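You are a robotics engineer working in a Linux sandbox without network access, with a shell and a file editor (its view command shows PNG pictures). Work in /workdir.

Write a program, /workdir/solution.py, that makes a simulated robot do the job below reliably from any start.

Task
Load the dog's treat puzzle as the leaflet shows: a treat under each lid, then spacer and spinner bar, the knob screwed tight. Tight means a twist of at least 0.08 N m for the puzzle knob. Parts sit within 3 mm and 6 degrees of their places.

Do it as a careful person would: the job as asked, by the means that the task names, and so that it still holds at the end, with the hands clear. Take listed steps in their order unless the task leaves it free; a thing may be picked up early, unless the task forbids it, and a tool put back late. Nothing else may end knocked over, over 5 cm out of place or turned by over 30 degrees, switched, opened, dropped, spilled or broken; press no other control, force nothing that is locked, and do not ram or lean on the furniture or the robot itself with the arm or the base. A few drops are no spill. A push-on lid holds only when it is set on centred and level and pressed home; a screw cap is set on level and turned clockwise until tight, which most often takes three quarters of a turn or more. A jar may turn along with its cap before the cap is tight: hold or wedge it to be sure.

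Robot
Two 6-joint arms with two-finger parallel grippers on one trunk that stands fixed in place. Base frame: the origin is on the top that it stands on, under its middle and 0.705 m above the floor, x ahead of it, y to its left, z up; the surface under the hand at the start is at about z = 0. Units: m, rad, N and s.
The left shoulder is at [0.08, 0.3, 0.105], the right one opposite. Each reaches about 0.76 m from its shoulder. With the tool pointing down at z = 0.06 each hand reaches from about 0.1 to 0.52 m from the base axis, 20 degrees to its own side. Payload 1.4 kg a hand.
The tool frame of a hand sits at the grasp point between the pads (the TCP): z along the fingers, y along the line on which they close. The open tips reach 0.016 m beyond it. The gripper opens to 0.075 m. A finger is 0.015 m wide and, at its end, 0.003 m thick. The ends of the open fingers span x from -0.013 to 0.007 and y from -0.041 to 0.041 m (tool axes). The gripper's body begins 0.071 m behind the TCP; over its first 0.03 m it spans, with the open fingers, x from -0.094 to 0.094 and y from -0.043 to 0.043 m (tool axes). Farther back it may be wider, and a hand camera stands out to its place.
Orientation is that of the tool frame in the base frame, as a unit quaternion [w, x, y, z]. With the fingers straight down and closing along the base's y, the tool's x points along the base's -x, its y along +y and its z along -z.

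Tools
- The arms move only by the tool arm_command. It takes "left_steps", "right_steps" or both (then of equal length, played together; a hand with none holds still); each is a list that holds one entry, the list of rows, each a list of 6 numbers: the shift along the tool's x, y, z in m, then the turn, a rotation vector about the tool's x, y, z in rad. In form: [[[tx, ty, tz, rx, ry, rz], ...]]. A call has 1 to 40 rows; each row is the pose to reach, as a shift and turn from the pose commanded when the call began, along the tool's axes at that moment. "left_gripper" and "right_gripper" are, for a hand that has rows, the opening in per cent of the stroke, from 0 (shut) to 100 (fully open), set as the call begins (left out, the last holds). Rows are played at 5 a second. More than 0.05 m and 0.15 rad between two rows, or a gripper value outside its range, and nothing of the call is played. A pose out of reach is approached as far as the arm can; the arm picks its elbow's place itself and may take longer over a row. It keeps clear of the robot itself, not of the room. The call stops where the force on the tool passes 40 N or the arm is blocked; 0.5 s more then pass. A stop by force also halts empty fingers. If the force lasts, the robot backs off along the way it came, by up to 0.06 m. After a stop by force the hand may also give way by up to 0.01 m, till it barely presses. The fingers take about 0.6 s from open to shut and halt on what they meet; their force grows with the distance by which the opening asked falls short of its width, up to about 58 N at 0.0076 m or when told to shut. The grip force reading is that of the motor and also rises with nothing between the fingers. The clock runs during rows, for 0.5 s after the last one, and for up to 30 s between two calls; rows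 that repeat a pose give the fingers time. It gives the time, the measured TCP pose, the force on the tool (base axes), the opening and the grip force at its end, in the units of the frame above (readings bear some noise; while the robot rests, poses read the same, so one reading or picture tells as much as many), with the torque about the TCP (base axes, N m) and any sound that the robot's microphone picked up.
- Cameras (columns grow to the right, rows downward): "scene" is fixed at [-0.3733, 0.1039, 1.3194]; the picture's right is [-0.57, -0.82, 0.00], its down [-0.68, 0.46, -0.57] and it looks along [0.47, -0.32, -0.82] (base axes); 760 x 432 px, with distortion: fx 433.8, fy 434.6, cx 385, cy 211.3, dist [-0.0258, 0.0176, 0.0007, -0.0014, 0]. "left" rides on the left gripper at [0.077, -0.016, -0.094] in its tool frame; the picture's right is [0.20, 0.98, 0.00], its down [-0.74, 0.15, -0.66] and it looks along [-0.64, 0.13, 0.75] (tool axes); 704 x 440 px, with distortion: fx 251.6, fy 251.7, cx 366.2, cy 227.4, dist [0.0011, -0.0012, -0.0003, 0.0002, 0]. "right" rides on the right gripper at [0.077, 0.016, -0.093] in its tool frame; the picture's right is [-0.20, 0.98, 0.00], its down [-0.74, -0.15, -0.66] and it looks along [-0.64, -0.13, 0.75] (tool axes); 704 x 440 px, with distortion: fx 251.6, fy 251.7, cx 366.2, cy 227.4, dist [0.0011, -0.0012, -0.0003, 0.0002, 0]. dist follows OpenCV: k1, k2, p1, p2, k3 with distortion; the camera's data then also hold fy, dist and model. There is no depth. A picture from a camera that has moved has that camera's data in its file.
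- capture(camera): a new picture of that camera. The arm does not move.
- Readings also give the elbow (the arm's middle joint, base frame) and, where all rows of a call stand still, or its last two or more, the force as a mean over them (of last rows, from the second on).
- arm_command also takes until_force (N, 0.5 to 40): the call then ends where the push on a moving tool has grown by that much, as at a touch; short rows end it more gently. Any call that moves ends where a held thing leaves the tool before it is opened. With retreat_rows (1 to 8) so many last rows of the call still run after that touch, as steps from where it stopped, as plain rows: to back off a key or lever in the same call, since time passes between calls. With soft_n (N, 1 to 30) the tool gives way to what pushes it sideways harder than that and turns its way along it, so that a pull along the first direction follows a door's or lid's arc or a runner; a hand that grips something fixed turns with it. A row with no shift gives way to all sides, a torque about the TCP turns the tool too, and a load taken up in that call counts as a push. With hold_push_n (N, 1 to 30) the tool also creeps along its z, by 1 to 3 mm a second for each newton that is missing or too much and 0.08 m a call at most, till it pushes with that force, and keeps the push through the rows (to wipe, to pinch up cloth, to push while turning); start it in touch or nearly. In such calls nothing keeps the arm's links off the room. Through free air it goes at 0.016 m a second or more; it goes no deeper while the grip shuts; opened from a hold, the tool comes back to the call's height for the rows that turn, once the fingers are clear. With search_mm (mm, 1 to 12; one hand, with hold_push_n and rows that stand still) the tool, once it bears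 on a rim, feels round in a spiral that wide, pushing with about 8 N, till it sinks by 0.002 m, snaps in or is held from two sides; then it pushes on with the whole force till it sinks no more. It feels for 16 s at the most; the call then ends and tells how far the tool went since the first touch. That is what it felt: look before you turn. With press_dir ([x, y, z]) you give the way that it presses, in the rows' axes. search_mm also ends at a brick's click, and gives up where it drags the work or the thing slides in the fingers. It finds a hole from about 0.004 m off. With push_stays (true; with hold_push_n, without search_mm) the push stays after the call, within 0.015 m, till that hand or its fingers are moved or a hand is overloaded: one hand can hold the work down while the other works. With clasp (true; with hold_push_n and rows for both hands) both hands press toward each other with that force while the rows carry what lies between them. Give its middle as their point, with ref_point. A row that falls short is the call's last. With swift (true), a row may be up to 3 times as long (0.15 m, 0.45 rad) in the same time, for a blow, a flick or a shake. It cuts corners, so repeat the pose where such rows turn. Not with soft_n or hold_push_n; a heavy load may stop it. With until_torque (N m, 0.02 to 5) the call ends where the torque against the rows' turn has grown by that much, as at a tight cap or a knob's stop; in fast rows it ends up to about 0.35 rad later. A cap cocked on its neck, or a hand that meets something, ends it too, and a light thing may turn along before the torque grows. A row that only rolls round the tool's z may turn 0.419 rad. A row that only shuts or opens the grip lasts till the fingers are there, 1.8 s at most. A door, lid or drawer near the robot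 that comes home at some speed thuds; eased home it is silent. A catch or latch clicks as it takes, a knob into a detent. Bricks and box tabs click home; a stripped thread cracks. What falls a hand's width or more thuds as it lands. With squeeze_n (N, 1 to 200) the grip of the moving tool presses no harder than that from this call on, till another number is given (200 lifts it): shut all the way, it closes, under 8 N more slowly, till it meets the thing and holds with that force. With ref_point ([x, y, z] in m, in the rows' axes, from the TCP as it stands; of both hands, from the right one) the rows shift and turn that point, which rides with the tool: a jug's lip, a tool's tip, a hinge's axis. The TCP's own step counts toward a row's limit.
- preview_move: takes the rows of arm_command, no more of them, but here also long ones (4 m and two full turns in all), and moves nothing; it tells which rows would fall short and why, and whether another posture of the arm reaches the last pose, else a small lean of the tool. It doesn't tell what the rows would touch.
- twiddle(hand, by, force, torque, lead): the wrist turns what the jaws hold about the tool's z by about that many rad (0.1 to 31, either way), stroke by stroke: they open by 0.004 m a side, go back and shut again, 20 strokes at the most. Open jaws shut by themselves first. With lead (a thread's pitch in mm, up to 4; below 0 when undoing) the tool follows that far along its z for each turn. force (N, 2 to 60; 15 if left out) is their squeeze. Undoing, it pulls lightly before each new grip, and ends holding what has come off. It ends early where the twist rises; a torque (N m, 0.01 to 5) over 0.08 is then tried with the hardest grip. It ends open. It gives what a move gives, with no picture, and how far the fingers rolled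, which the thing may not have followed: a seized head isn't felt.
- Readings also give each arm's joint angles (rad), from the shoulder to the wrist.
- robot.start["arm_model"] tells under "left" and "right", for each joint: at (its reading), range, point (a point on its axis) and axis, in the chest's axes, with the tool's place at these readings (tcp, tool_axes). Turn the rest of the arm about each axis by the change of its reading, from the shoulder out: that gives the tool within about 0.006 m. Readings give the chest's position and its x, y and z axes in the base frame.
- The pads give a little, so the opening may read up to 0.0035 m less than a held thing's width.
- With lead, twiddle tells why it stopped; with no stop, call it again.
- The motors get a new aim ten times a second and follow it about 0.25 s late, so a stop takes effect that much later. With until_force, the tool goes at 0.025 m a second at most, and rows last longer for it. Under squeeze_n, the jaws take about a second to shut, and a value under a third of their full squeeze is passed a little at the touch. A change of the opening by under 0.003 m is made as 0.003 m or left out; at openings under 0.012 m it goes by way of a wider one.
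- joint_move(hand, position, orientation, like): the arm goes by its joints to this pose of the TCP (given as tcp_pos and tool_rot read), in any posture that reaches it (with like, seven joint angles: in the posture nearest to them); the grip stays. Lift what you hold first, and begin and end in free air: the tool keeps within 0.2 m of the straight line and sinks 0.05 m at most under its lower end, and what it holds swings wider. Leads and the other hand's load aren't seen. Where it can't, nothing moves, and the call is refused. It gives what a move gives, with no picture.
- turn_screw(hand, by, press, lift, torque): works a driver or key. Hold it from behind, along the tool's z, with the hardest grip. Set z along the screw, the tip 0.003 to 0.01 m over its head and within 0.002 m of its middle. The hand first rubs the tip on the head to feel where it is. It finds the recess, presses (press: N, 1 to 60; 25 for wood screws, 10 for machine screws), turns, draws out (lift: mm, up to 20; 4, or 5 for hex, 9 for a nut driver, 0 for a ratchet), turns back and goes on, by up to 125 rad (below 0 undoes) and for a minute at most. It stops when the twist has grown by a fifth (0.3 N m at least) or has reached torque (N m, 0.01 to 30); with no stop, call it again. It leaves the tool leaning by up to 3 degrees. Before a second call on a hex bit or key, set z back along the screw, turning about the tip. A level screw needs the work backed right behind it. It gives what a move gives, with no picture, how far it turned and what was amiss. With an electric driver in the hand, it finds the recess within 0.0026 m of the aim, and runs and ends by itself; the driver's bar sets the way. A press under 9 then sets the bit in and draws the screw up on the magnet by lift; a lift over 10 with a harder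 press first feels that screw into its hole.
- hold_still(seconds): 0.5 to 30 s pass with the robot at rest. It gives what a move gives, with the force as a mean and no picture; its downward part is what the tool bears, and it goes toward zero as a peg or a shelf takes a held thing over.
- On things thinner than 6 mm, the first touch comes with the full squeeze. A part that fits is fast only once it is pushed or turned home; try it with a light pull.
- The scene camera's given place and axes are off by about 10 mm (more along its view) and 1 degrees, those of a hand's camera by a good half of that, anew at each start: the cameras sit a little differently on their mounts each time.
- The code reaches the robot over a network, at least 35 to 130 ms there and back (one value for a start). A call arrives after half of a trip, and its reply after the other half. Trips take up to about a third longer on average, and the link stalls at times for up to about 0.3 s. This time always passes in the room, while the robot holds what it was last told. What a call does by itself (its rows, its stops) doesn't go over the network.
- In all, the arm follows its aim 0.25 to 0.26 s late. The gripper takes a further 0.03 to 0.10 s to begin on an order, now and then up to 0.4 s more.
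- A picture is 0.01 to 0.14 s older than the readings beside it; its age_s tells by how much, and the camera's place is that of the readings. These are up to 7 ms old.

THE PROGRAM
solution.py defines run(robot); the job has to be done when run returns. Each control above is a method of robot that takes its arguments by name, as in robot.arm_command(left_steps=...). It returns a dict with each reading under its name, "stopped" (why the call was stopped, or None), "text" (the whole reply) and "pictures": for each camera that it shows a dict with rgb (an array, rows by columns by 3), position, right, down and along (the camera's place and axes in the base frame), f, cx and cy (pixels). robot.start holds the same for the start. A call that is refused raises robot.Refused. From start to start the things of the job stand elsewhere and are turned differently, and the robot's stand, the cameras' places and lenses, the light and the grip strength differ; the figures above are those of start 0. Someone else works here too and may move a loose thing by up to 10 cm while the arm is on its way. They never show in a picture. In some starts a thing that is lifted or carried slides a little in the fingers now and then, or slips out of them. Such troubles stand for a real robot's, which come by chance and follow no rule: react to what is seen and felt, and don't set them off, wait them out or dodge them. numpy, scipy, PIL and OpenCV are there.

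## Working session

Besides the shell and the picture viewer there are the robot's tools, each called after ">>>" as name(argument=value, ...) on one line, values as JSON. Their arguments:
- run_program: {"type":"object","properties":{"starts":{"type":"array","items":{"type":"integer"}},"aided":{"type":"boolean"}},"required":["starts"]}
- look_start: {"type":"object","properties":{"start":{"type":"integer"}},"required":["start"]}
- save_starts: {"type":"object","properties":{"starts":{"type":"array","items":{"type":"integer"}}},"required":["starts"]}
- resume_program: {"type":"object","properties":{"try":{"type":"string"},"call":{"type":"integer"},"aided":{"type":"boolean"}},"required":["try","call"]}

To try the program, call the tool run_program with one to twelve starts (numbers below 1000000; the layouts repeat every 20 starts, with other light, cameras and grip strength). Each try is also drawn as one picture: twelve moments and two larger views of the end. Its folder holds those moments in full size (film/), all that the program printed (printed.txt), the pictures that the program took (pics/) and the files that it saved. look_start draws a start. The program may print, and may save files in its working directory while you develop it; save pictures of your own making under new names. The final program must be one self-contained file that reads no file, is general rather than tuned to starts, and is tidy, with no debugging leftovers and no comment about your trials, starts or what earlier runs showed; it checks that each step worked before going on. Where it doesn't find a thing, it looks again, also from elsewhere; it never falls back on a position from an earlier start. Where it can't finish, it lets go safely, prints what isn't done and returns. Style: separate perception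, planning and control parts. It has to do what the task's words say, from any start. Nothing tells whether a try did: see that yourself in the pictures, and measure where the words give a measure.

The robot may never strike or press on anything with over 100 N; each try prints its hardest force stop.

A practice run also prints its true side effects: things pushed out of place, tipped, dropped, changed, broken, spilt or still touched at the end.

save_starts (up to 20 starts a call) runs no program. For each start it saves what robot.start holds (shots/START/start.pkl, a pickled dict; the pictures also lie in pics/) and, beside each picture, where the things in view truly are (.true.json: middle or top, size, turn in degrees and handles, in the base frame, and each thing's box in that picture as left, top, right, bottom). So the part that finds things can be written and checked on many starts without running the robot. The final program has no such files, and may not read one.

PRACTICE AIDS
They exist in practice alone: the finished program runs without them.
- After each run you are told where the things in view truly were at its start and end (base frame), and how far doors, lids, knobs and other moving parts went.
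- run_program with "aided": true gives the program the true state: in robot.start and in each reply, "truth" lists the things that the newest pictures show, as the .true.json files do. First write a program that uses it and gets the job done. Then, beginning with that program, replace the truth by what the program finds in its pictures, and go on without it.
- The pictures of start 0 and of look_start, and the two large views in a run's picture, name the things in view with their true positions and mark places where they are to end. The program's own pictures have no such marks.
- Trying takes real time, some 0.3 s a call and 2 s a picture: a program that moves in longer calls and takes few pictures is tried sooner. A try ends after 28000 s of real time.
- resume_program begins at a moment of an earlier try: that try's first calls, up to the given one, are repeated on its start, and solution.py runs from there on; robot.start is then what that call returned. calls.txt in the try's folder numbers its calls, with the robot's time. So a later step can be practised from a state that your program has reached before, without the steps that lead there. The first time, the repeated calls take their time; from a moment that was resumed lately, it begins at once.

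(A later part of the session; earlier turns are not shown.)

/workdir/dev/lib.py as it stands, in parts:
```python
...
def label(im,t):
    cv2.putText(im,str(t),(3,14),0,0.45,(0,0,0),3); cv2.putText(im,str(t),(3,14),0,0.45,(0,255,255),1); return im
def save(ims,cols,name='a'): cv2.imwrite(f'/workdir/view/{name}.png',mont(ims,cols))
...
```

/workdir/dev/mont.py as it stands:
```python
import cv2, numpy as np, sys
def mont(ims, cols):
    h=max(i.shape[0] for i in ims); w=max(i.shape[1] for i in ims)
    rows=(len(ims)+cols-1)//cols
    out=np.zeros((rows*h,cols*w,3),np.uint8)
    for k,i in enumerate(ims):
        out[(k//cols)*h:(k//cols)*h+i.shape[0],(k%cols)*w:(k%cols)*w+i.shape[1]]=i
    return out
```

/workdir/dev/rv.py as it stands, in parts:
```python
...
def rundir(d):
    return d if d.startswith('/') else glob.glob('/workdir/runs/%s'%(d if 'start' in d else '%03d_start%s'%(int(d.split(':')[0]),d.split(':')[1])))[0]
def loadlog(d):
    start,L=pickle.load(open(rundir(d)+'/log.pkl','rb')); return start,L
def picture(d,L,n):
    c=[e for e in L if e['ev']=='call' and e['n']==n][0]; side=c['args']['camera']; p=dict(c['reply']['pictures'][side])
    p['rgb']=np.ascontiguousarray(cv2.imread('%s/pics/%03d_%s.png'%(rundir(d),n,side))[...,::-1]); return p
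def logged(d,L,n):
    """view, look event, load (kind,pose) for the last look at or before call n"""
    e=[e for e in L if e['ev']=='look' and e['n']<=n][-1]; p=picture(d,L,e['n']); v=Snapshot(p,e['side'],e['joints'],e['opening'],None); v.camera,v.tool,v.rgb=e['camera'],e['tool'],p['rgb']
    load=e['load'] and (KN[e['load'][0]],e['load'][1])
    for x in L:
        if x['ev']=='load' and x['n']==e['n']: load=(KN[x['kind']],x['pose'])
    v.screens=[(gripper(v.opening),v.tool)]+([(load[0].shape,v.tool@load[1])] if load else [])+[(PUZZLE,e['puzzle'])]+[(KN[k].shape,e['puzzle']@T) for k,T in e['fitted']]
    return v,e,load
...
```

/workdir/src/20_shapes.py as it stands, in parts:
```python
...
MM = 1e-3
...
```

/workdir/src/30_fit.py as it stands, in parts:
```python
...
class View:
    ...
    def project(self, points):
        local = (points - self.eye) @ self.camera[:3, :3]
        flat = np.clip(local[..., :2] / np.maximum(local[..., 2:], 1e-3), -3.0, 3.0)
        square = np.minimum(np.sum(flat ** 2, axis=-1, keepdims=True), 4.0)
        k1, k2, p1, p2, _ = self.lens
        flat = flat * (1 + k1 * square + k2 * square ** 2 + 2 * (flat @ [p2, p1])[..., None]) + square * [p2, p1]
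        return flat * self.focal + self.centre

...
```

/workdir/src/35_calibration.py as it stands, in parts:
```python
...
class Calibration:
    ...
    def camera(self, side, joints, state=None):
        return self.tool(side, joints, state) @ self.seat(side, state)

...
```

```bash
cd /workdir && grep -v "look_at" runs/006_start3/printed.txt | cut -c1-175 | head -135
```

```text
 38  54s surveyed puzzle [320.9 -261.7 35.5] [0.1] true [0.317, -0.26] -90.0
 38  54s     treat [('[260.8 -625.9 17.9]', 0.77), ('[359.4 -563.3 17.9]', 0.73), ('[354.6 -556.2 17.8]', 0.71), ('[265.2 -634.6 8.9]', 0.69), ('[199.5 -529.5 11.6]', 0.68)]
 38  54s     triangular lid [('[184.1 88.9 21.1]', 0.55)]
 38  54s     hexagonal lid [('[425.0 222.0 23.8]', 0.69)]
 38  54s     round lid [('[401.4 26.8 26.3]', 0.65)]
 38  54s     square lid [('[279.0 69.1 26.3]', 0.69)]
 38  54s     spacer [('[377.5 -615.1 27.0]', 0.66), ('[407.6 315.9 12.5]', 0.36)]
 38  54s     spinner bar [('[319.2 -752.0 15.0]', 0.46), ('[342.4 -59.8 6.1]', 0.39)]
 38  54s     knob [('[7.0 -102.3 13.4]', 0.29), ('[72.6 192.7 13.7]', 0.29)]
 38  54s == TASK treat in the hexagonal well
 41  68s   plan ('right', 0.5, 'lean', '[0.0]', '') [261.5 -625.1 17.6] ev 0.86 err [7.5 -6.1 -0.4] yaw [0.6] tilt 0/0
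 43  72s   plan ('right', 0.6, 'lean', '[0.0]', '') [259.2 -625.4 17.6] ev 0.89 err [5.2 -6.4 -0.4] yaw [1.5] tilt 0/0
 47  78s   grip w 18.4 f 6.6
 49  80s   load True loc False hand [1.2 -0.4 15.3] puz [-62.8 -363.8 27.8] tilt [0.4] w 18.0 err [4.6 -5.5 -1.7] yaw [0.2] tilt 0/1
 51  85s   load True loc 4 hand [1.5 -0.3 15.2] puz [49.5 -58.6 20.9] tilt [0.6] w 18.0 err [7.3 -1.4 -4.5] yaw [0.3] tilt 1/2
 54  88s   load True loc 4 hand [1.7 -0.2 15.0] puz [48.8 -62.2 13.8] tilt [0.2] w 18.0 err [6.9 -1.8 -4.6] yaw [0.1] tilt 0/1
 55  89s   lowered to 13.7 of 14.1 F [0.8, 0.0, 0.2]
 58  92s   measured treat sup 0.48 share 1.00 [0.0 0.2 -1.7] [0.6 -5.3 1.0] err [5.9 -1.2 -3.1] yaw [1.2] tilt 5/0 puzzle [321.0 -261.5 35.6] [0.1] true [0.317, -0.26] -90.0
 58  92s == TASK treat in the triangular well
 58  92s   plan ('right', 0.9, 'lean', '[6.0]', '') [358.4 -557.6 18.0] ev 0.86 err [7.4 -4.6 0.0] yaw [0.5] tilt 0/0
 60  96s   plan ('right', 0.3, 'lean', '[6.0]', '') [356.3 -557.7 17.8] ev 0.88 err [5.3 -4.7 -0.2] yaw [-0.3] tilt 0/0
 65 104s   grip w 18.4 f 6.6
 67 106s   load True loc False hand [-1.3 -0.1 12.6] puz [31.8 -292.9 30.6] tilt [0.2] w 18.0 err [5.6 -5.4 -0.8] yaw [0.2] tilt 0/1
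 69 110s   load True loc 1 hand [-1.1 -0.2 12.7] puz [45.0 62.3 22.8] tilt [0.4] w 18.0 err [5.0 -2.1 -1.6] yaw [-0.7] tilt 0/1
 73 114s   load True loc 8 hand [-1.0 -0.0 12.6] puz [45.0 60.4 13.4] tilt [0.2] w 18.0 err [5.0 -1.8 -2.0] yaw [-0.2] tilt 0/0
 76 116s   load True loc 4 hand [-0.8 0.1 12.6] puz [43.6 63.4 14.3] tilt [0.1] w 18.0 err [4.7 -0.9 -2.1] yaw [-0.4] tilt 0/0
 78 118s   load True loc 3 hand [-0.8 0.1 12.5] puz [45.3 60.5 14.4] tilt [0.1] w 18.0 err [5.5 -1.6 -2.1] yaw [-0.1] tilt 0/0
 80 119s   load True loc 1 hand [-0.8 -0.0 12.3] puz [44.5 63.0 14.5] tilt [0.3] w 18.0 err [5.6 -1.1 -1.9] yaw [-0.7] tilt 0/0
 81 120s   lowered to 21.0 of 20.5 F [-1.9, -0.6, -0.8]
 84 124s   measured treat sup 0.41 share 1.00 [0.8 -0.4 -0.5] [2.4 -0.9 -1.3] err [5.7 -1.5 -1.9] yaw [-1.2] tilt 3/0 puzzle [321.3 -261.2 35.6] [0.1] true [0.317, -0.26] -90.
 84 124s == TASK treat in the square well
 88 131s   plan ('right', 0.7, 'lean', '[19.6]', '') [201.0 -523.7 11.4] ev 0.70 err [5.0 -3.7 -2.6] yaw [2.6] tilt 25/26
 92 135s   plan ('right', 0.8, 'lean', '[25.5]', '') [202.6 -524.8 12.4] ev 0.78 err [6.6 -4.8 -1.6] yaw [1.9] tilt 31/26
 97 143s   grip w 18.4 f 7.5
 99 145s   load True loc 5 hand [-1.0 -0.4 14.1] puz [-141.1 -262.7 21.6] tilt [30.5] w 18.0 err [7.9 -4.5 -1.6] yaw [1.7] tilt 30/26
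101 148s   load True loc 17 hand [-0.7 -0.3 14.0] puz [-49.1 -60.5 21.8] tilt [0.1] w 18.0 err [6.3 -1.2 -3.6] yaw [-1.1] tilt 0/6
103 150s   load True loc 12 hand [-0.5 -0.2 13.9] puz [-50.8 -60.6 13.7] tilt [0.4] w 18.0 err [5.4 -1.4 -3.6] yaw [0.0] tilt 0/6
105 151s   load True loc 9 hand [-0.4 -0.1 13.7] puz [-49.9 -61.7 14.6] tilt [0.3] w 18.0 err [5.3 -1.5 -3.7] yaw [0.4] tilt 0/5
106 153s   lowered to 11.8 of 12.0 F [4.4, 0.4, 0.4]
109 156s   measured treat sup 0.60 share 1.00 [-0.9 1.3 -2.8] [2.0 -4.9 4.3] err [6.1 -1.5 -4.2] yaw [1.4] tilt 5/0 puzzle [320.7 -261.8 35.6] [0.1] true [0.317, -0.26] -90.0
109 156s == TASK treat in the round well
111 158s   plan ('right', 0.4, 'lean', '[7.4]', '') [357.0 -429.8 9.0] ev 0.51 err [3.0 -1.8 0.0] yaw [-0.3] tilt 13/0
113 161s   plan ('right', 0.2, 'lean', '[0.0]', '') [358.4 -429.9 8.8] ev 0.47 err [4.4 -1.9 -0.2] yaw [1.2] tilt 0/0
118 169s   grip w 18.7 f 3.3
120 171s   load True loc 1 hand [2.1 -0.2 17.1] puz [37.2 -168.5 20.8] tilt [0.2] w 19.0 err [4.6 -2.6 -0.5] yaw [1.1] tilt 0/0
122 175s   load True loc 1 hand [2.1 -0.3 17.2] puz [-50.4 62.1 22.4] tilt [0.3] w 19.0 err [4.6 -2.0 -0.9] yaw [-0.2] tilt 0/1
124 176s   load True loc 1 hand [2.1 -0.3 17.3] puz [-49.7 62.3 14.0] tilt [0.3] w 19.0 err [4.3 -1.8 -1.3] yaw [-0.2] tilt 0/1
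125 178s   lowered to 10.2 of 11.8 F [0.9, 0.4, -0.5]
128 181s   measured treat sup 0.39 share 1.00 [-0.9 -0.1 -0.7] [0.2 -0.1 0.1] err [5.1 -2.1 -2.0] yaw [0.2] tilt 0/0 puzzle [320.9 -261.8 35.7] [0.1] true [0.317, -0.26] -90.0
128 181s == TASK hexagonal lid
131 188s   plan ('left', 3.5, 'lean', '[10.4]', 'relay') [427.4 223.0 25.3] ev 0.82 err [0.4 0.0 2.3] yaw [-29.4] tilt 16/17
133 191s   plan ('left', 3.4, 'lean', '[10.4]', 'relay') [427.8 223.2 25.0] ev 0.82 err [0.8 0.2 2.0] yaw [-29.3] tilt 16/17
139 199s   grip w 16.8 f 25.6
141 201s   load True loc False hand [-0.8 0.1 12.4] puz [109.5 492.1 35.6] tilt [17.4] w 17.0 err [1.2 -0.4 2.1] yaw [29.5] tilt 17/17
141 201s   set_down [120.0 40.0 17.5] [0.0]
143 206s   load True loc False hand [-0.9 -0.2 12.3] puz [-200.6 299.5 5.3] tilt [0.7] w 17.0 err [-0.4 -1.8 2.1] yaw [29.7] tilt 1/1
147 211s   plan ('right', 0.5, 'lean', '[0.0]', '') [118.9 41.0 18.0] ev 0.81 err [-0.1 -2.0 0.0] yaw [29.6] tilt 0/0
150 221s   plan ('right', 0.1, 'lean', '[0.0]', '') [121.8 40.0 18.2] ev 0.85 err [2.8 -3.0 0.2] yaw [29.4] tilt 0/0
154 227s   grip w 16.8 f 25.7
156 228s   load True loc False hand [-0.6 0.0 12.5] puz [-198.0 305.2 32.5] tilt [0.8] w 17.0 err [2.2 -1.1 2.3] yaw [-29.4] tilt 1/0
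158 234s   load True loc 2 hand [-0.0 -0.1 12.3] puz [47.4 -61.6 29.5] tilt [1.0] w 17.0 err [3.5 -1.2 -0.8] yaw [-30.0] tilt 1/1
162 238s   load True loc 7 hand [0.1 -0.3 12.0] puz [49.7 -60.4 21.0] tilt [0.7] w 17.0 err [2.9 -1.4 -0.4] yaw [-29.7] tilt 1/0
165 240s   load True loc 1 hand [0.2 -0.1 12.0] puz [49.5 -63.7 20.9] tilt [0.2] w 17.0 err [2.6 -1.6 -0.4] yaw [29.8] tilt 0/1
168 243s   load True loc 6 hand [0.3 -0.2 11.8] puz [49.4 -60.0 21.2] tilt [0.2] w 17.0 err [2.6 -2.1 -0.1] yaw [-29.6] tilt 0/1
172 246s   load True loc 4 hand [0.3 -0.1 11.8] puz [48.2 -64.0 21.0] tilt [0.4] w 17.0 err [2.4 -2.0 -0.3] yaw [29.7] tilt 0/1
175 250s   lowered to 2.5 of 0.0 F [-1.9, -0.4, 0.2]
176 252s   lowered to 2.2 of -2.5 F [2.6, 0.2, 2.6]
177 252s   load True loc 2 hand [-0.1 -0.2 11.4] puz [49.0 -61.2 10.9] tilt [0.4] w 17.0 err [3.2 -2.2 -0.4] yaw [-29.7] tilt 0/0
180 255s   measured hexagonal lid sup 0.92 share 0.66 [0.9 0.7 -0.3] [0.1 0.1 0.1] err [4.6 -2.4 -3.1] yaw [-29.9] tilt 0/0 puzzle [320.8 -262.1 35.7] [0.1] true [0.317, -0.26
180 255s == TASK triangular lid
180 255s   plan ('right', 0.9, 'lean', '[15.5]', '') [183.0 88.1 21.7] ev 0.58 err [6.0 6.1 2.7] yaw [-28.8] tilt 15/15
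182 260s   plan ('right', 0.4, 'lean', '[14.3]', '') [186.2 88.6 23.8] ev 0.71 err [9.2 6.6 4.8] yaw [-28.7] tilt 14/15
187 267s   grip w 16.8 f 25.4
189 269s   load True loc False hand [-2.5 0.2 14.1] puz [-147.6 363.1 32.5] tilt [17.3] w 17.0 err [8.9 8.9 3.3] yaw [-30.2] tilt 17/15
191 276s   load True loc 3 hand [-1.8 0.2 13.6] puz [43.4 61.3 27.0] tilt [0.2] w 17.0 err [9.2 -10.7 -2.4] yaw [-31.3] tilt 0/3
194 278s   load True loc 8 hand [-1.6 0.3 13.3] puz [44.5 61.3 21.3] tilt [0.2] w 17.0 err [9.3 -10.5 -2.0] yaw [-31.2] tilt 0/3
195 280s   lowered to 2.5 of 0.0 F [-2.8, -0.2, -0.2]
196 281s   lowered to 1.9 of -2.5 F [3.4, 1.0, 3.7]
197 281s   load True loc 4 hand [-1.7 0.2 12.9] puz [45.0 61.8 11.0] tilt [0.3] w 17.0 err [8.8 -9.7 -2.4] yaw [-31.2] tilt 0/3
200 284s   measured triangular lid sup 0.79 share 1.00 [-0.9 -0.3 3.1] [0.0 -1.3 0.6] err [7.3 -10.4 0.3] yaw [-30.3] tilt 1/0 puzzle [320.6 -261.2 35.7] [0.2] true [0.317, -0
200 284s == TASK square lid
200 284s   plan ('right', 0.9, 'lean', '[6.0]', '') [281.1 71.5 26.6] ev 0.74 err [5.1 -0.5 -0.4] yaw [0.2] tilt 0/0
202 287s   plan ('right', 0.5, 'lean', '[6.0]', '') [281.0 72.8 26.5] ev 0.75 err [5.0 0.8 -0.5] yaw [0.4] tilt 0/0
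207 295s   grip w 16.8 f 26.2
211 298s   load True loc False hand [1.3 -0.5 14.5] puz [-43.3 329.7 33.8] tilt [0.2] w 17.0 err [4.4 0.4 0.5] yaw [-0.2] tilt 0/1
213 303s   load True loc 9 hand [1.8 -0.6 14.2] puz [-52.0 -59.9 30.2] tilt [0.6] w 17.0 err [3.9 -1.6 -3.0] yaw [0.4] tilt 1/0
217 307s   load True loc 2 hand [2.1 -0.6 13.9] puz [-49.9 -61.7 20.7] tilt [0.1] w 17.0 err [4.1 -2.6 -2.5] yaw [0.2] tilt 0/1
218 309s   lowered to 0.3 of 0.0 F [0.7, -2.3, 1.5]
219 310s   lowered to 0.1 of -2.5 F [2.5, -1.6, 2.8]
220 310s   load True loc 2 hand [2.0 -0.6 13.5] puz [-50.2 -61.7 8.7] tilt [0.1] w 17.0 err [3.8 -2.6 -2.5] yaw [0.3] tilt 0/0
223 313s   measured square lid sup 0.62 share 0.64 [0.3 0.1 -1.2] [0.4 0.1 0.2] err [4.6 -3.0 -3.9] yaw [0.4] tilt 0/0 puzzle [320.9 -262.0 35.7] [0.2] true [0.317, -0.26] -90
223 313s == TASK round lid
226 319s   plan ('right', 1.2, 'lean', '[12.0]', '') [399.3 28.6 26.2] ev 0.79 err [2.3 -1.4 -0.8] yaw - tilt 0/0
229 327s   plan ('right', 1.0, 'lean', '[18.0]', '') [403.7 31.8 26.5] ev 0.75 err [6.7 1.8 -0.5] yaw - tilt 0/0
234 334s   grip w 17.0 f 20.8
236 336s   load True loc False hand [3.0 -0.4 14.5] puz [73.6 282.3 36.6] tilt [0.2] w 17.0 err [4.4 2.2 0.3] yaw - tilt 0/0
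238 339s   load True loc 6 hand [3.5 -0.4 14.4] puz [-51.1 59.4 29.6] tilt [0.2] w 17.0 err [4.5 -1.9 -2.5] yaw - tilt 0/0
242 343s   load True loc 3 hand [3.8 -0.5 14.2] puz [-50.4 64.1 21.2] tilt [0.3] w 17.0 err [4.4 -2.3 -2.9] yaw - tilt 0/0
245 346s   load True loc 4 hand [3.9 -0.4 14.0] puz [-49.8 59.8 20.7] tilt [0.5] w 17.0 err [5.0 -2.5 -2.4] yaw - tilt 0/0
248 348s   load True loc 2 hand [4.0 -0.5 13.7] puz [-50.3 63.2 21.0] tilt [0.2] w 17.0 err [4.5 -2.1 -2.1] yaw - tilt 0/0
250 349s   load True loc 3 hand [4.1 -0.3 13.7] puz [-49.1 60.2 21.0] tilt [0.3] w 17.0 err [4.7 -2.1 -2.1] yaw - tilt 0/0
254 355s   lowered to 0.0 of 0.0 F [4.5, 3.9, 2.2]
255 356s   lowered to -0.5 of -2.5 F [1.2, 0.4, 2.6]
256 356s   load True loc 1 hand [3.9 -0.4 13.2] puz [-50.0 62.3 8.6] tilt [0.3] w 17.0 err [3.8 -2.0 -2.5] yaw - tilt 0/0
259 359s   measured round lid sup 0.54 share 0.67 [1.1 0.7 -0.6] [-0.5 1.6 -0.3] err [5.1 -1.6 -3.2] yaw - tilt 2/0 puzzle [321.0 -262.1 35.9] [0.2] true [0.317, -0.26] -90.0
259 359s == TASK spacer
259 359s   plan ('right', 0.8, 'lean', '[12.0]', '') [375.6 -612.0 26.9] ev 0.71 no truth
261 364s   plan ('right', 0.5, 'lean', '[12.0]', '') [376.3 -610.8 27.0] ev 0.71 err [6.3 -3.8 0.0] yaw - tilt 0/0
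266 371s   grip w 23.1 f 26.1
268 373s   load True loc False hand [-1.1 -0.3 9.2] puz [42.4 -339.7 42.6] tilt [0.8] w 23.0 err [4.6 -0.7 3.5] yaw - tilt 1/0
270 377s   load True loc 1 hand [-0.9 -0.1 9.0] puz [2.4 0.3 93.1] tilt [1.0] w 23.0 err [1.5 -1.7 1.0] yaw - tilt 1/0
274 381s   load True loc 1 hand [-0.8 -0.1 9.0] puz [0.4 0.2 82.3] tilt [0.1] w 23.0 err [1.5 -1.8 1.2] yaw - tilt 0/1
275 383s   lowered to 51.3 of 52.0 F [0.8, 0.7, 0.4]
276 385s   lowered to 2.8 of -2.5 F [3.6, 1.5, 5.1]
277 385s   load False loc 4 hand [-0.8 -0.1 9.0] puz [-2.6 0.4 20.3] tilt [0.4] w 23.0 err [1.5 -1.8 1.2] yaw - tilt 0/1
280 388s   measured spacer sup 0.36 share 0.50 [0.3 0.3 -0.7] [1.0 0.6 0.1] err [4.4 -2.1 -1.8] yaw - tilt 1/0 puzzle [321.1 -262.4 35.9] [0.2] true [0.317, -0.26] -90.0
280 388s == TASK spinner bar
283 395s   plan ('left', 9.4, 'lean', '[30.0]', 'relay') [552.1 44.9 15.0] ev 0.64 err [10.1 -5.1 -2.0] yaw [-0.3] tilt 0/0
285 398s   plan ('left', 9.3, 'lean', '[30.0]', 'relay') [545.4 47.1 15.2] ev 0.67 err [3.4 -2.9 -1.8] yaw [-0.4] tilt 0/0
289 405s   grip w 25.3 f 25.6
291 406s   load True loc False hand [1.4 0.5 14.4] puz [205.8 325.2 18.0] tilt [0.3] w 25.0 err [3.9 -4.5 -2.4] yaw [0.1] tilt 0/1
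291 406s   set_down [320.0 140.0 15.0] [0.0]
293 410s   load True loc False hand [1.9 0.6 14.6] puz [-12.6 402.1 2.6] tilt [0.4] w 25.0 err [4.3 -2.4 -3.6] yaw [0.2] tilt 0/1
297 414s   plan ('left', 4.1, 'lean', '[6.0]', 'relay') [319.3 143.4 14.7] ev 0.78 err [5.3 -0.6 -2.3] yaw [0.2] tilt 0/0
299 418s   plan ('left', 3.8, 'lean', '[6.0]', 'relay') [317.1 143.0 14.7] ev 0.89 err [3.1 -1.0 -2.3] yaw [-0.1] tilt 0/0
302 424s   grip w 25.3 f 25.5
304 426s   load True loc False hand [-0.1 0.2 13.0] puz [-7.1 406.3 26.7] tilt [0.5] w 25.0 err [1.8 -1.1 -3.4] yaw [-0.2] tilt 1/0
304 426s   set_down [280.0 -80.0 6.0] [0.0]
306 430s   load True loc 5 hand [-2.6 0.2 12.9] puz [-38.8 183.0 -4.1] tilt [0.8] w 25.0 err [4.7 -2.2 -3.2] yaw [0.2] tilt 1/0
310 434s   plan ('right', 1.1, 'lean', '[0.0]', '') [278.5 -79.3 5.6] ev 0.50 err [5.5 -3.3 -2.4] yaw [0.2] tilt 0/0
313 443s   plan ('right', 0.6, 'lean', '[0.0]', '') [276.1 -77.8 5.9] ev 0.56 err [3.1 -1.8 -2.1] yaw [0.0] tilt 0/0
317 450s   grip w 25.7 f 21.5
319 451s   load True loc 2 hand [1.4 -0.0 12.7] puz [-45.6 183.1 17.9] tilt [0.3] w 26.0 err [2.9 -2.0 -3.2] yaw [0.2] tilt 0/0
321 457s   load True loc 2 hand [0.6 -0.5 13.5] puz [-1.1 1.1 77.4] tilt [0.7] w 26.0 err [3.8 -1.9 -4.7] yaw [0.0] tilt 1/1
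325 461s   load True loc 2 hand [0.6 -0.8 13.8] puz [0.4 -0.1 70.1] tilt [0.8] w 26.0 err [4.3 -2.2 -5.0] yaw [0.3] tilt 1/1
```

View /workdir/runs/006_start3/film.png

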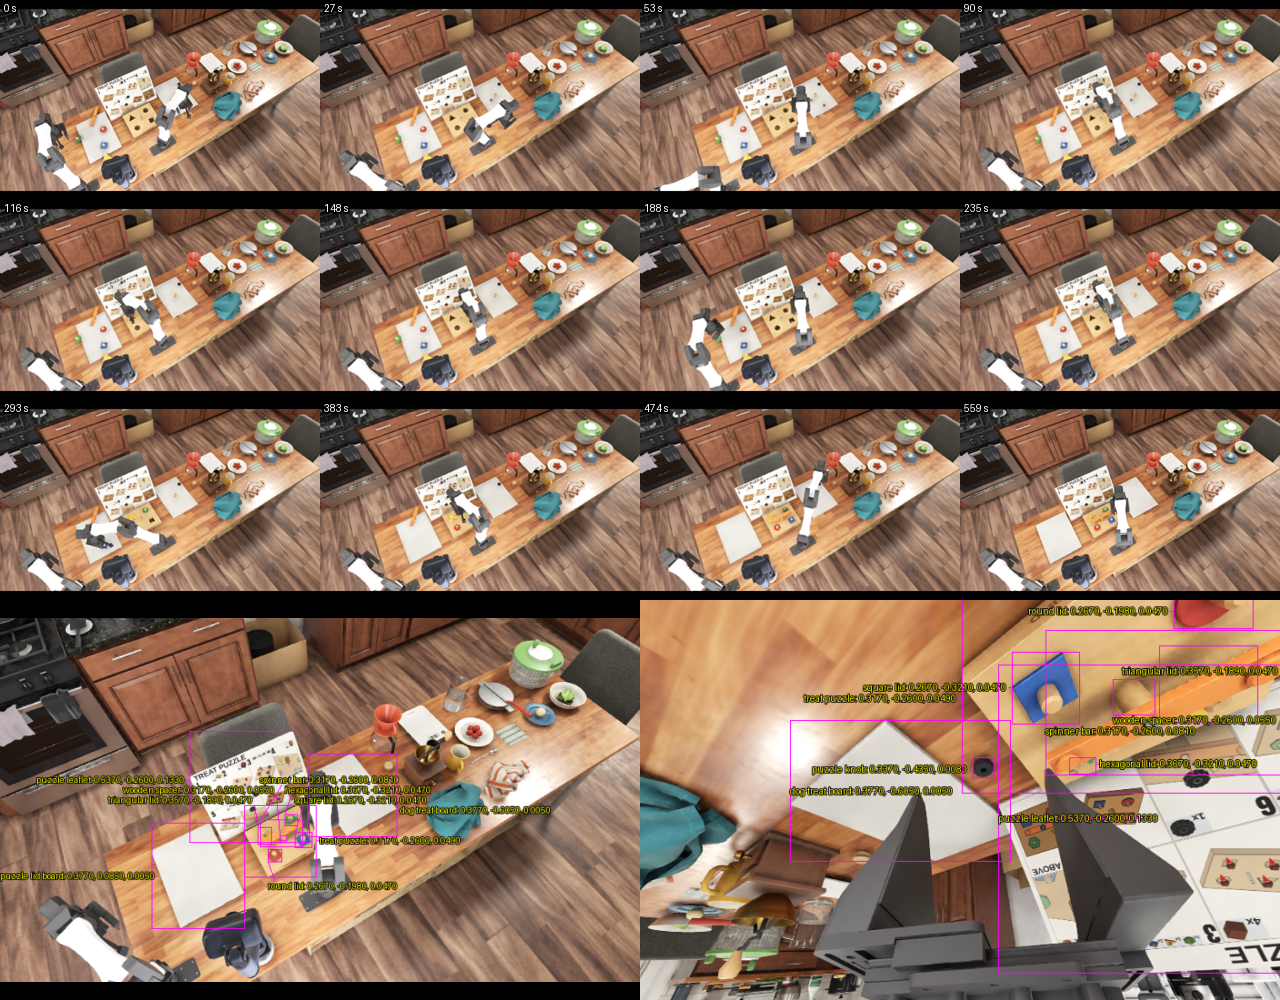

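```bash
cd /workdir/dev && cat > crops.py <<'E'
"""crops.py name run [n] : close crops of a thing (by truth) across starts"""
from rv import *
def looks(run,starts=None):
    for d in sorted(glob.glob('/workdir/runs/%03d_start*'%run),key=lambda d:int(d.split('start')[1])):
        s=int(d.split('start')[1])
        if starts and s not in starts: continue
        st,L=loadlog(d)
        for e in L:
            if e['ev']=='look': yield d,s,L,e
if __name__=='__main__':
    name=sys.argv[1]; run=int(sys.argv[2]); N=int(sys.argv[3]); dmax=float(sys.argv[4]); half=float(sys.argv[5]); held=sys.argv[6] if len(sys.argv)>6 else ''
    C=[]
    for d,s,L,e in looks(run):
        for t in e['truth']:
            if t['name']==name and np.linalg.norm(e['camera'][:3,3]-t['centre'])<dmax and (not held or (held=='h')==bool(e['load'] and name.endswith(e['load'][0]))): C.append((d,s,L,e,t))
    ims=[]
    for i in np.linspace(0,len(C)-1,min(N,len(C))).astype(int):
        d,s,L,e,t=C[i]; v,e,load=logged(d,L,e['n']); c=v.project(np.array([t['centre']]))[0]; r=half*MM*252/((np.array(t['centre'])-v.eye)@v.camera[:3,2]); z=140/r
        g=float(os.environ.get('G',1)); rgb=((v.rgb/255.)**g*255).astype(np.uint8)
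        M=np.array([[z,0,140-z*c[0]],[0,z,140-z*c[1]]]); ims.append(label(cv2.warpAffine(rgb[...,::-1],M,(280,280),flags=cv2.INTER_CUBIC),'%d #%d t%d'%(s,e['n'],t.get('tilt',0))))
    save(ims,5); print(len(C))
E
G=0.6 python crops.py "puzzle knob" 6 20 0.19 30
```

```text
[ WARN:0@0.473] global loadsave.cpp:275 findDecoder imread_('/workdir/runs/006_start0/pics/397_right.png'): can't open/read file: check file path/integrity
Traceback (most recent call last):
  File "/workdir/dev/crops.py", line 18, in <module>
    d,s,L,e,t=C[i]; v,e,load=logged(d,L,e['n']); c=v.project(np.array([t['centre']]))[0]; r=half*MM*252/((np.array(t['centre'])-v.eye)@v.camera[:3,2]); z=140/r
                             ~~~~~~^^^^^^^^^^^^
  File "/workdir/dev/rv.py", line 14, in logged
    e=[e for e in L if e['ev']=='look' and e['n']<=n][-1]; p=picture(d,L,e['n']); v=Snapshot(p,e['side'],e['joints'],e['opening'],None); v.camera,v.tool,v.rgb=e['camera'],e['tool'],p['rgb']
                                                             ~~~~~~~^^^^^^^^^^^^
  File "/workdir/dev/rv.py", line 11, in picture
    p['rgb']=np.ascontiguousarray(cv2.imread('%s/pics/%03d_%s.png'%(rundir(d),n,side))[...,::-1]); return p
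                                  ~~~~~~~~~~~~~~~~~~~~~~~~~~~~~~~~~~~~~~~~~~~~~~~~~~~~^^^^^^^^^^
TypeError: 'NoneType' object is not subscriptable
```

View /workdir/view/a.png

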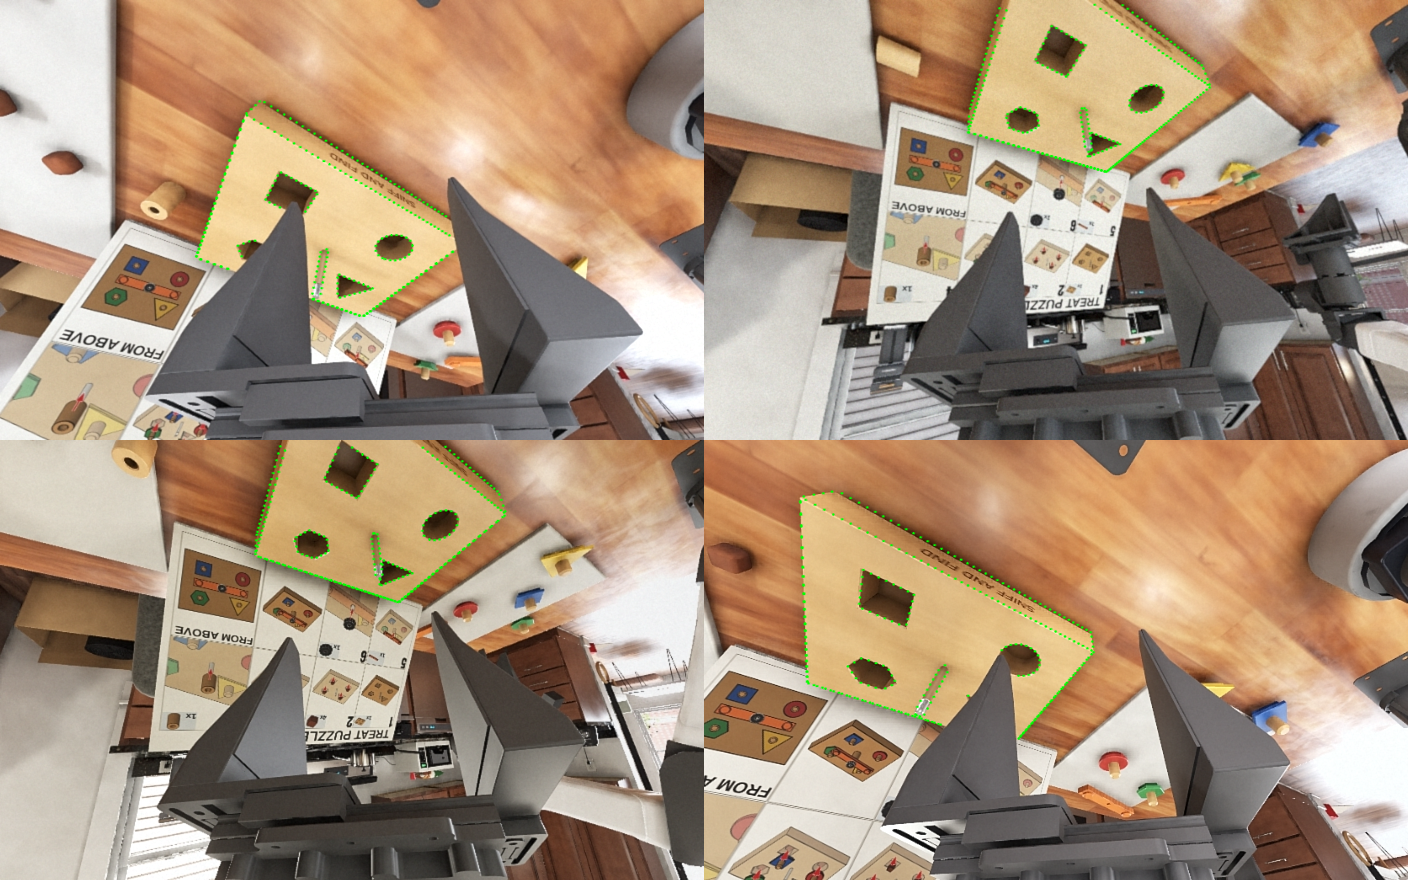

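```bash
cd /workdir && rm -f view/a.png; echo "import os
if os.path.exists('/workdir/view/a.png') and not os.environ.get('KEEP'): os.remove('/workdir/view/a.png')" >> dev/lib.py; for d in runs/006*; do echo $d $(ls $d/pics/*.png | wc -l) $(grep -c capture $d/calls.txt) $(ls $d/pics/*.png | tail -n 1); done; ls runs/006_start0/pics | grep png | tr '\n' ' '; du -sh runs/006_start0; df -h /workdir | tail -n 1
```

```text
runs/006_start0 174 171 runs/006_start0/pics/532_right.png
runs/006_start1 230 227 runs/006_start1/pics/674_right.png
runs/006_start10 124 121 runs/006_start10/pics/396_right.png
runs/006_start13 194 191 runs/006_start13/pics/574_left.png
runs/006_start14 133 130 runs/006_start14/pics/422_right.png
runs/006_start3 142 139 runs/006_start3/pics/432_right.png
runs/006_start5 177 174 runs/006_start5/pics/521_right.png
runs/006_start7 247 244 runs/006_start7/pics/711_left.png
000_left.png 000_right.png 000_scene.png 007_right.png 010_right.png 012_right.png 015_right.png 017_right.png 020_right.png 024_left.png 026_left.png 029_left.png 031_left.png 034_left.png 036_left.png 040_right.png 043_right.png 045_right.png 050_right.png 053_right.png 057_right.png 062_right.png 065_right.png 067_right.png 072_right.png 075_right.png 079_right.png 084_right.png 087_right.png 089_right.png 094_right.png 096_right.png 100_right.png 104_right.png 107_right.png 109_right.png 114_right.png 116_right.png 118_right.png 120_right.png 125_right.png 127_right.png 130_right.png 132_right.png 136_left.png 139_right.png 143_left.png 145_left.png 147_left.png 153_left.png 155_left.png 160_left.png 164_right.png 166_right.png 170_right.png 173_right.png 177_right.png 181_right.png 184_right.png 188_right.png 191_left.png 195_right.png 197_right.png 202_right.png 205_right.png 207_right.png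 210_right.png 213_right.png 216_left.png 219_left.png 221_left.png 226_left.png 228_left.png 233_left.png 237_left.png 241_right.png 243_right.png 247_right.png 249_right.png 253_right.png 258_right.png 260_right.png 262_right.png 264_right.png 266_right.png 268_right.png 270_right.png 272_right.png 276_right.png 278_right.png 281_right.png 285_right.png 288_right.png 290_right.png 292_right.png 295_right.png 297_right.png 303_right.png 307_right.png 309_right.png 311_right.png 314_right.png 316_right.png 321_right.png 324_right.png 327_right.png 330_left.png 332_left.png 337_left.png 339_left.png 341_left.png 344_left.png 347_left.png 350_right.png 352_right.png 356_right.png 358_right.png 362_right.png 365_right.png 368_right.png 372_left.png 374_left.png 378_left.png 382_left.png 386_left.png 388_left.png 391_left.png 395_left.png 399_left.png 403_left.png 405_left.png 407_left.png 412_left.png 417_left.png 421_left.png 423_left.png 425_left.png 430_left.png 434_left.png 438_left.png 442_right.png 444_right.png 449_right.png 455_left.png 459_right.png 461_right.png 463_right.png 468_right.png 470_right.png 473_right.png 475_right.png 477_right.png 479_right.png 481_right.png 483_right.png 485_right.png 487_right.png 489_right.png 492_right.png 495_left.png 497_left.png 500_right.png 503_left.png 507_right.png 510_left.png 512_left.png 515_right.png 518_left.png 520_left.png 522_left.png 525_left.png 527_left.png 529_left.png 532_right.png 82M	runs/006_start0
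/dev/vda        252G  3.2G   78G   4% /
```

```bash
cd /workdir/dev && python - <<'E'
s=open('rv.py').read()
s=s.replace("""    p['rgb']=np.ascontiguousarray(cv2.imread('%s/pics/%03d_%s.png'%(rundir(d),n,side))[...,::-1]); return p""",
"""    k=sum(e['ev']=='call' and e['name']=='capture' and e['n']<n for e in L); f=picfiles(rundir(d))[k]; assert side in f
    p['rgb']=np.ascontiguousarray(cv2.imread(f)[...,::-1]); return p
@lru_cache(None)
def picfiles(d): return sorted([f for f in glob.glob(d+'/pics/*.png') if '/000_' not in f],key=lambda f:int(f.split('/')[-1].split('_')[0]))""")
s=s.replace("p=picture(d,L,e['n'])","p=picture(d,L,max(c['n'] for c in L if c['ev']=='call' and c['name']=='capture' and c['n']<=e['n']))")
open('rv.py','w').write(s)
E
G=0.6 python crops.py "puzzle knob" 6 20 0.19 30
```

```text
122
```

View /workdir/view/a.png

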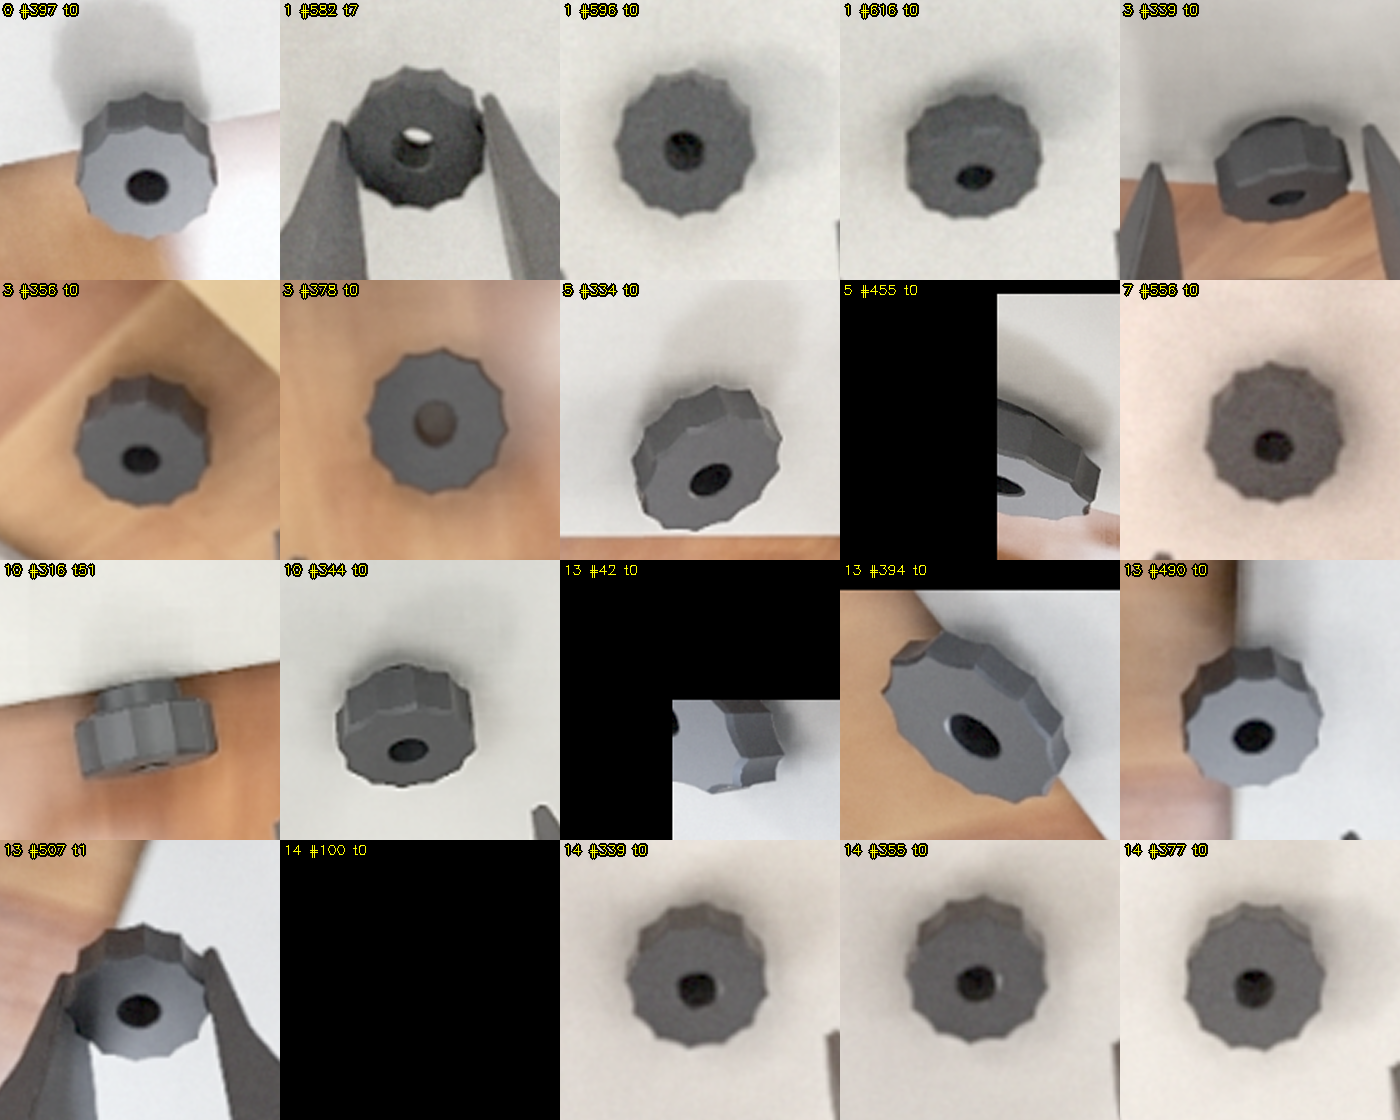

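```bash
cd /workdir/dev && export KEEP=1; python crops.py "wooden spacer" 6 10 0.16 34 h; mv ../view/a.png /tmp/a1.png; python crops.py "spinner bar" 6 10 0.16 45 h;  mv ../view/a.png /tmp/a2.png; python -c "
import cv2,numpy as np
cv2.imwrite('/workdir/view/a.png',np.vstack([cv2.imread('/tmp/a1.png'),cv2.imread('/tmp/a2.png')]))"
```

```text
48
54
```

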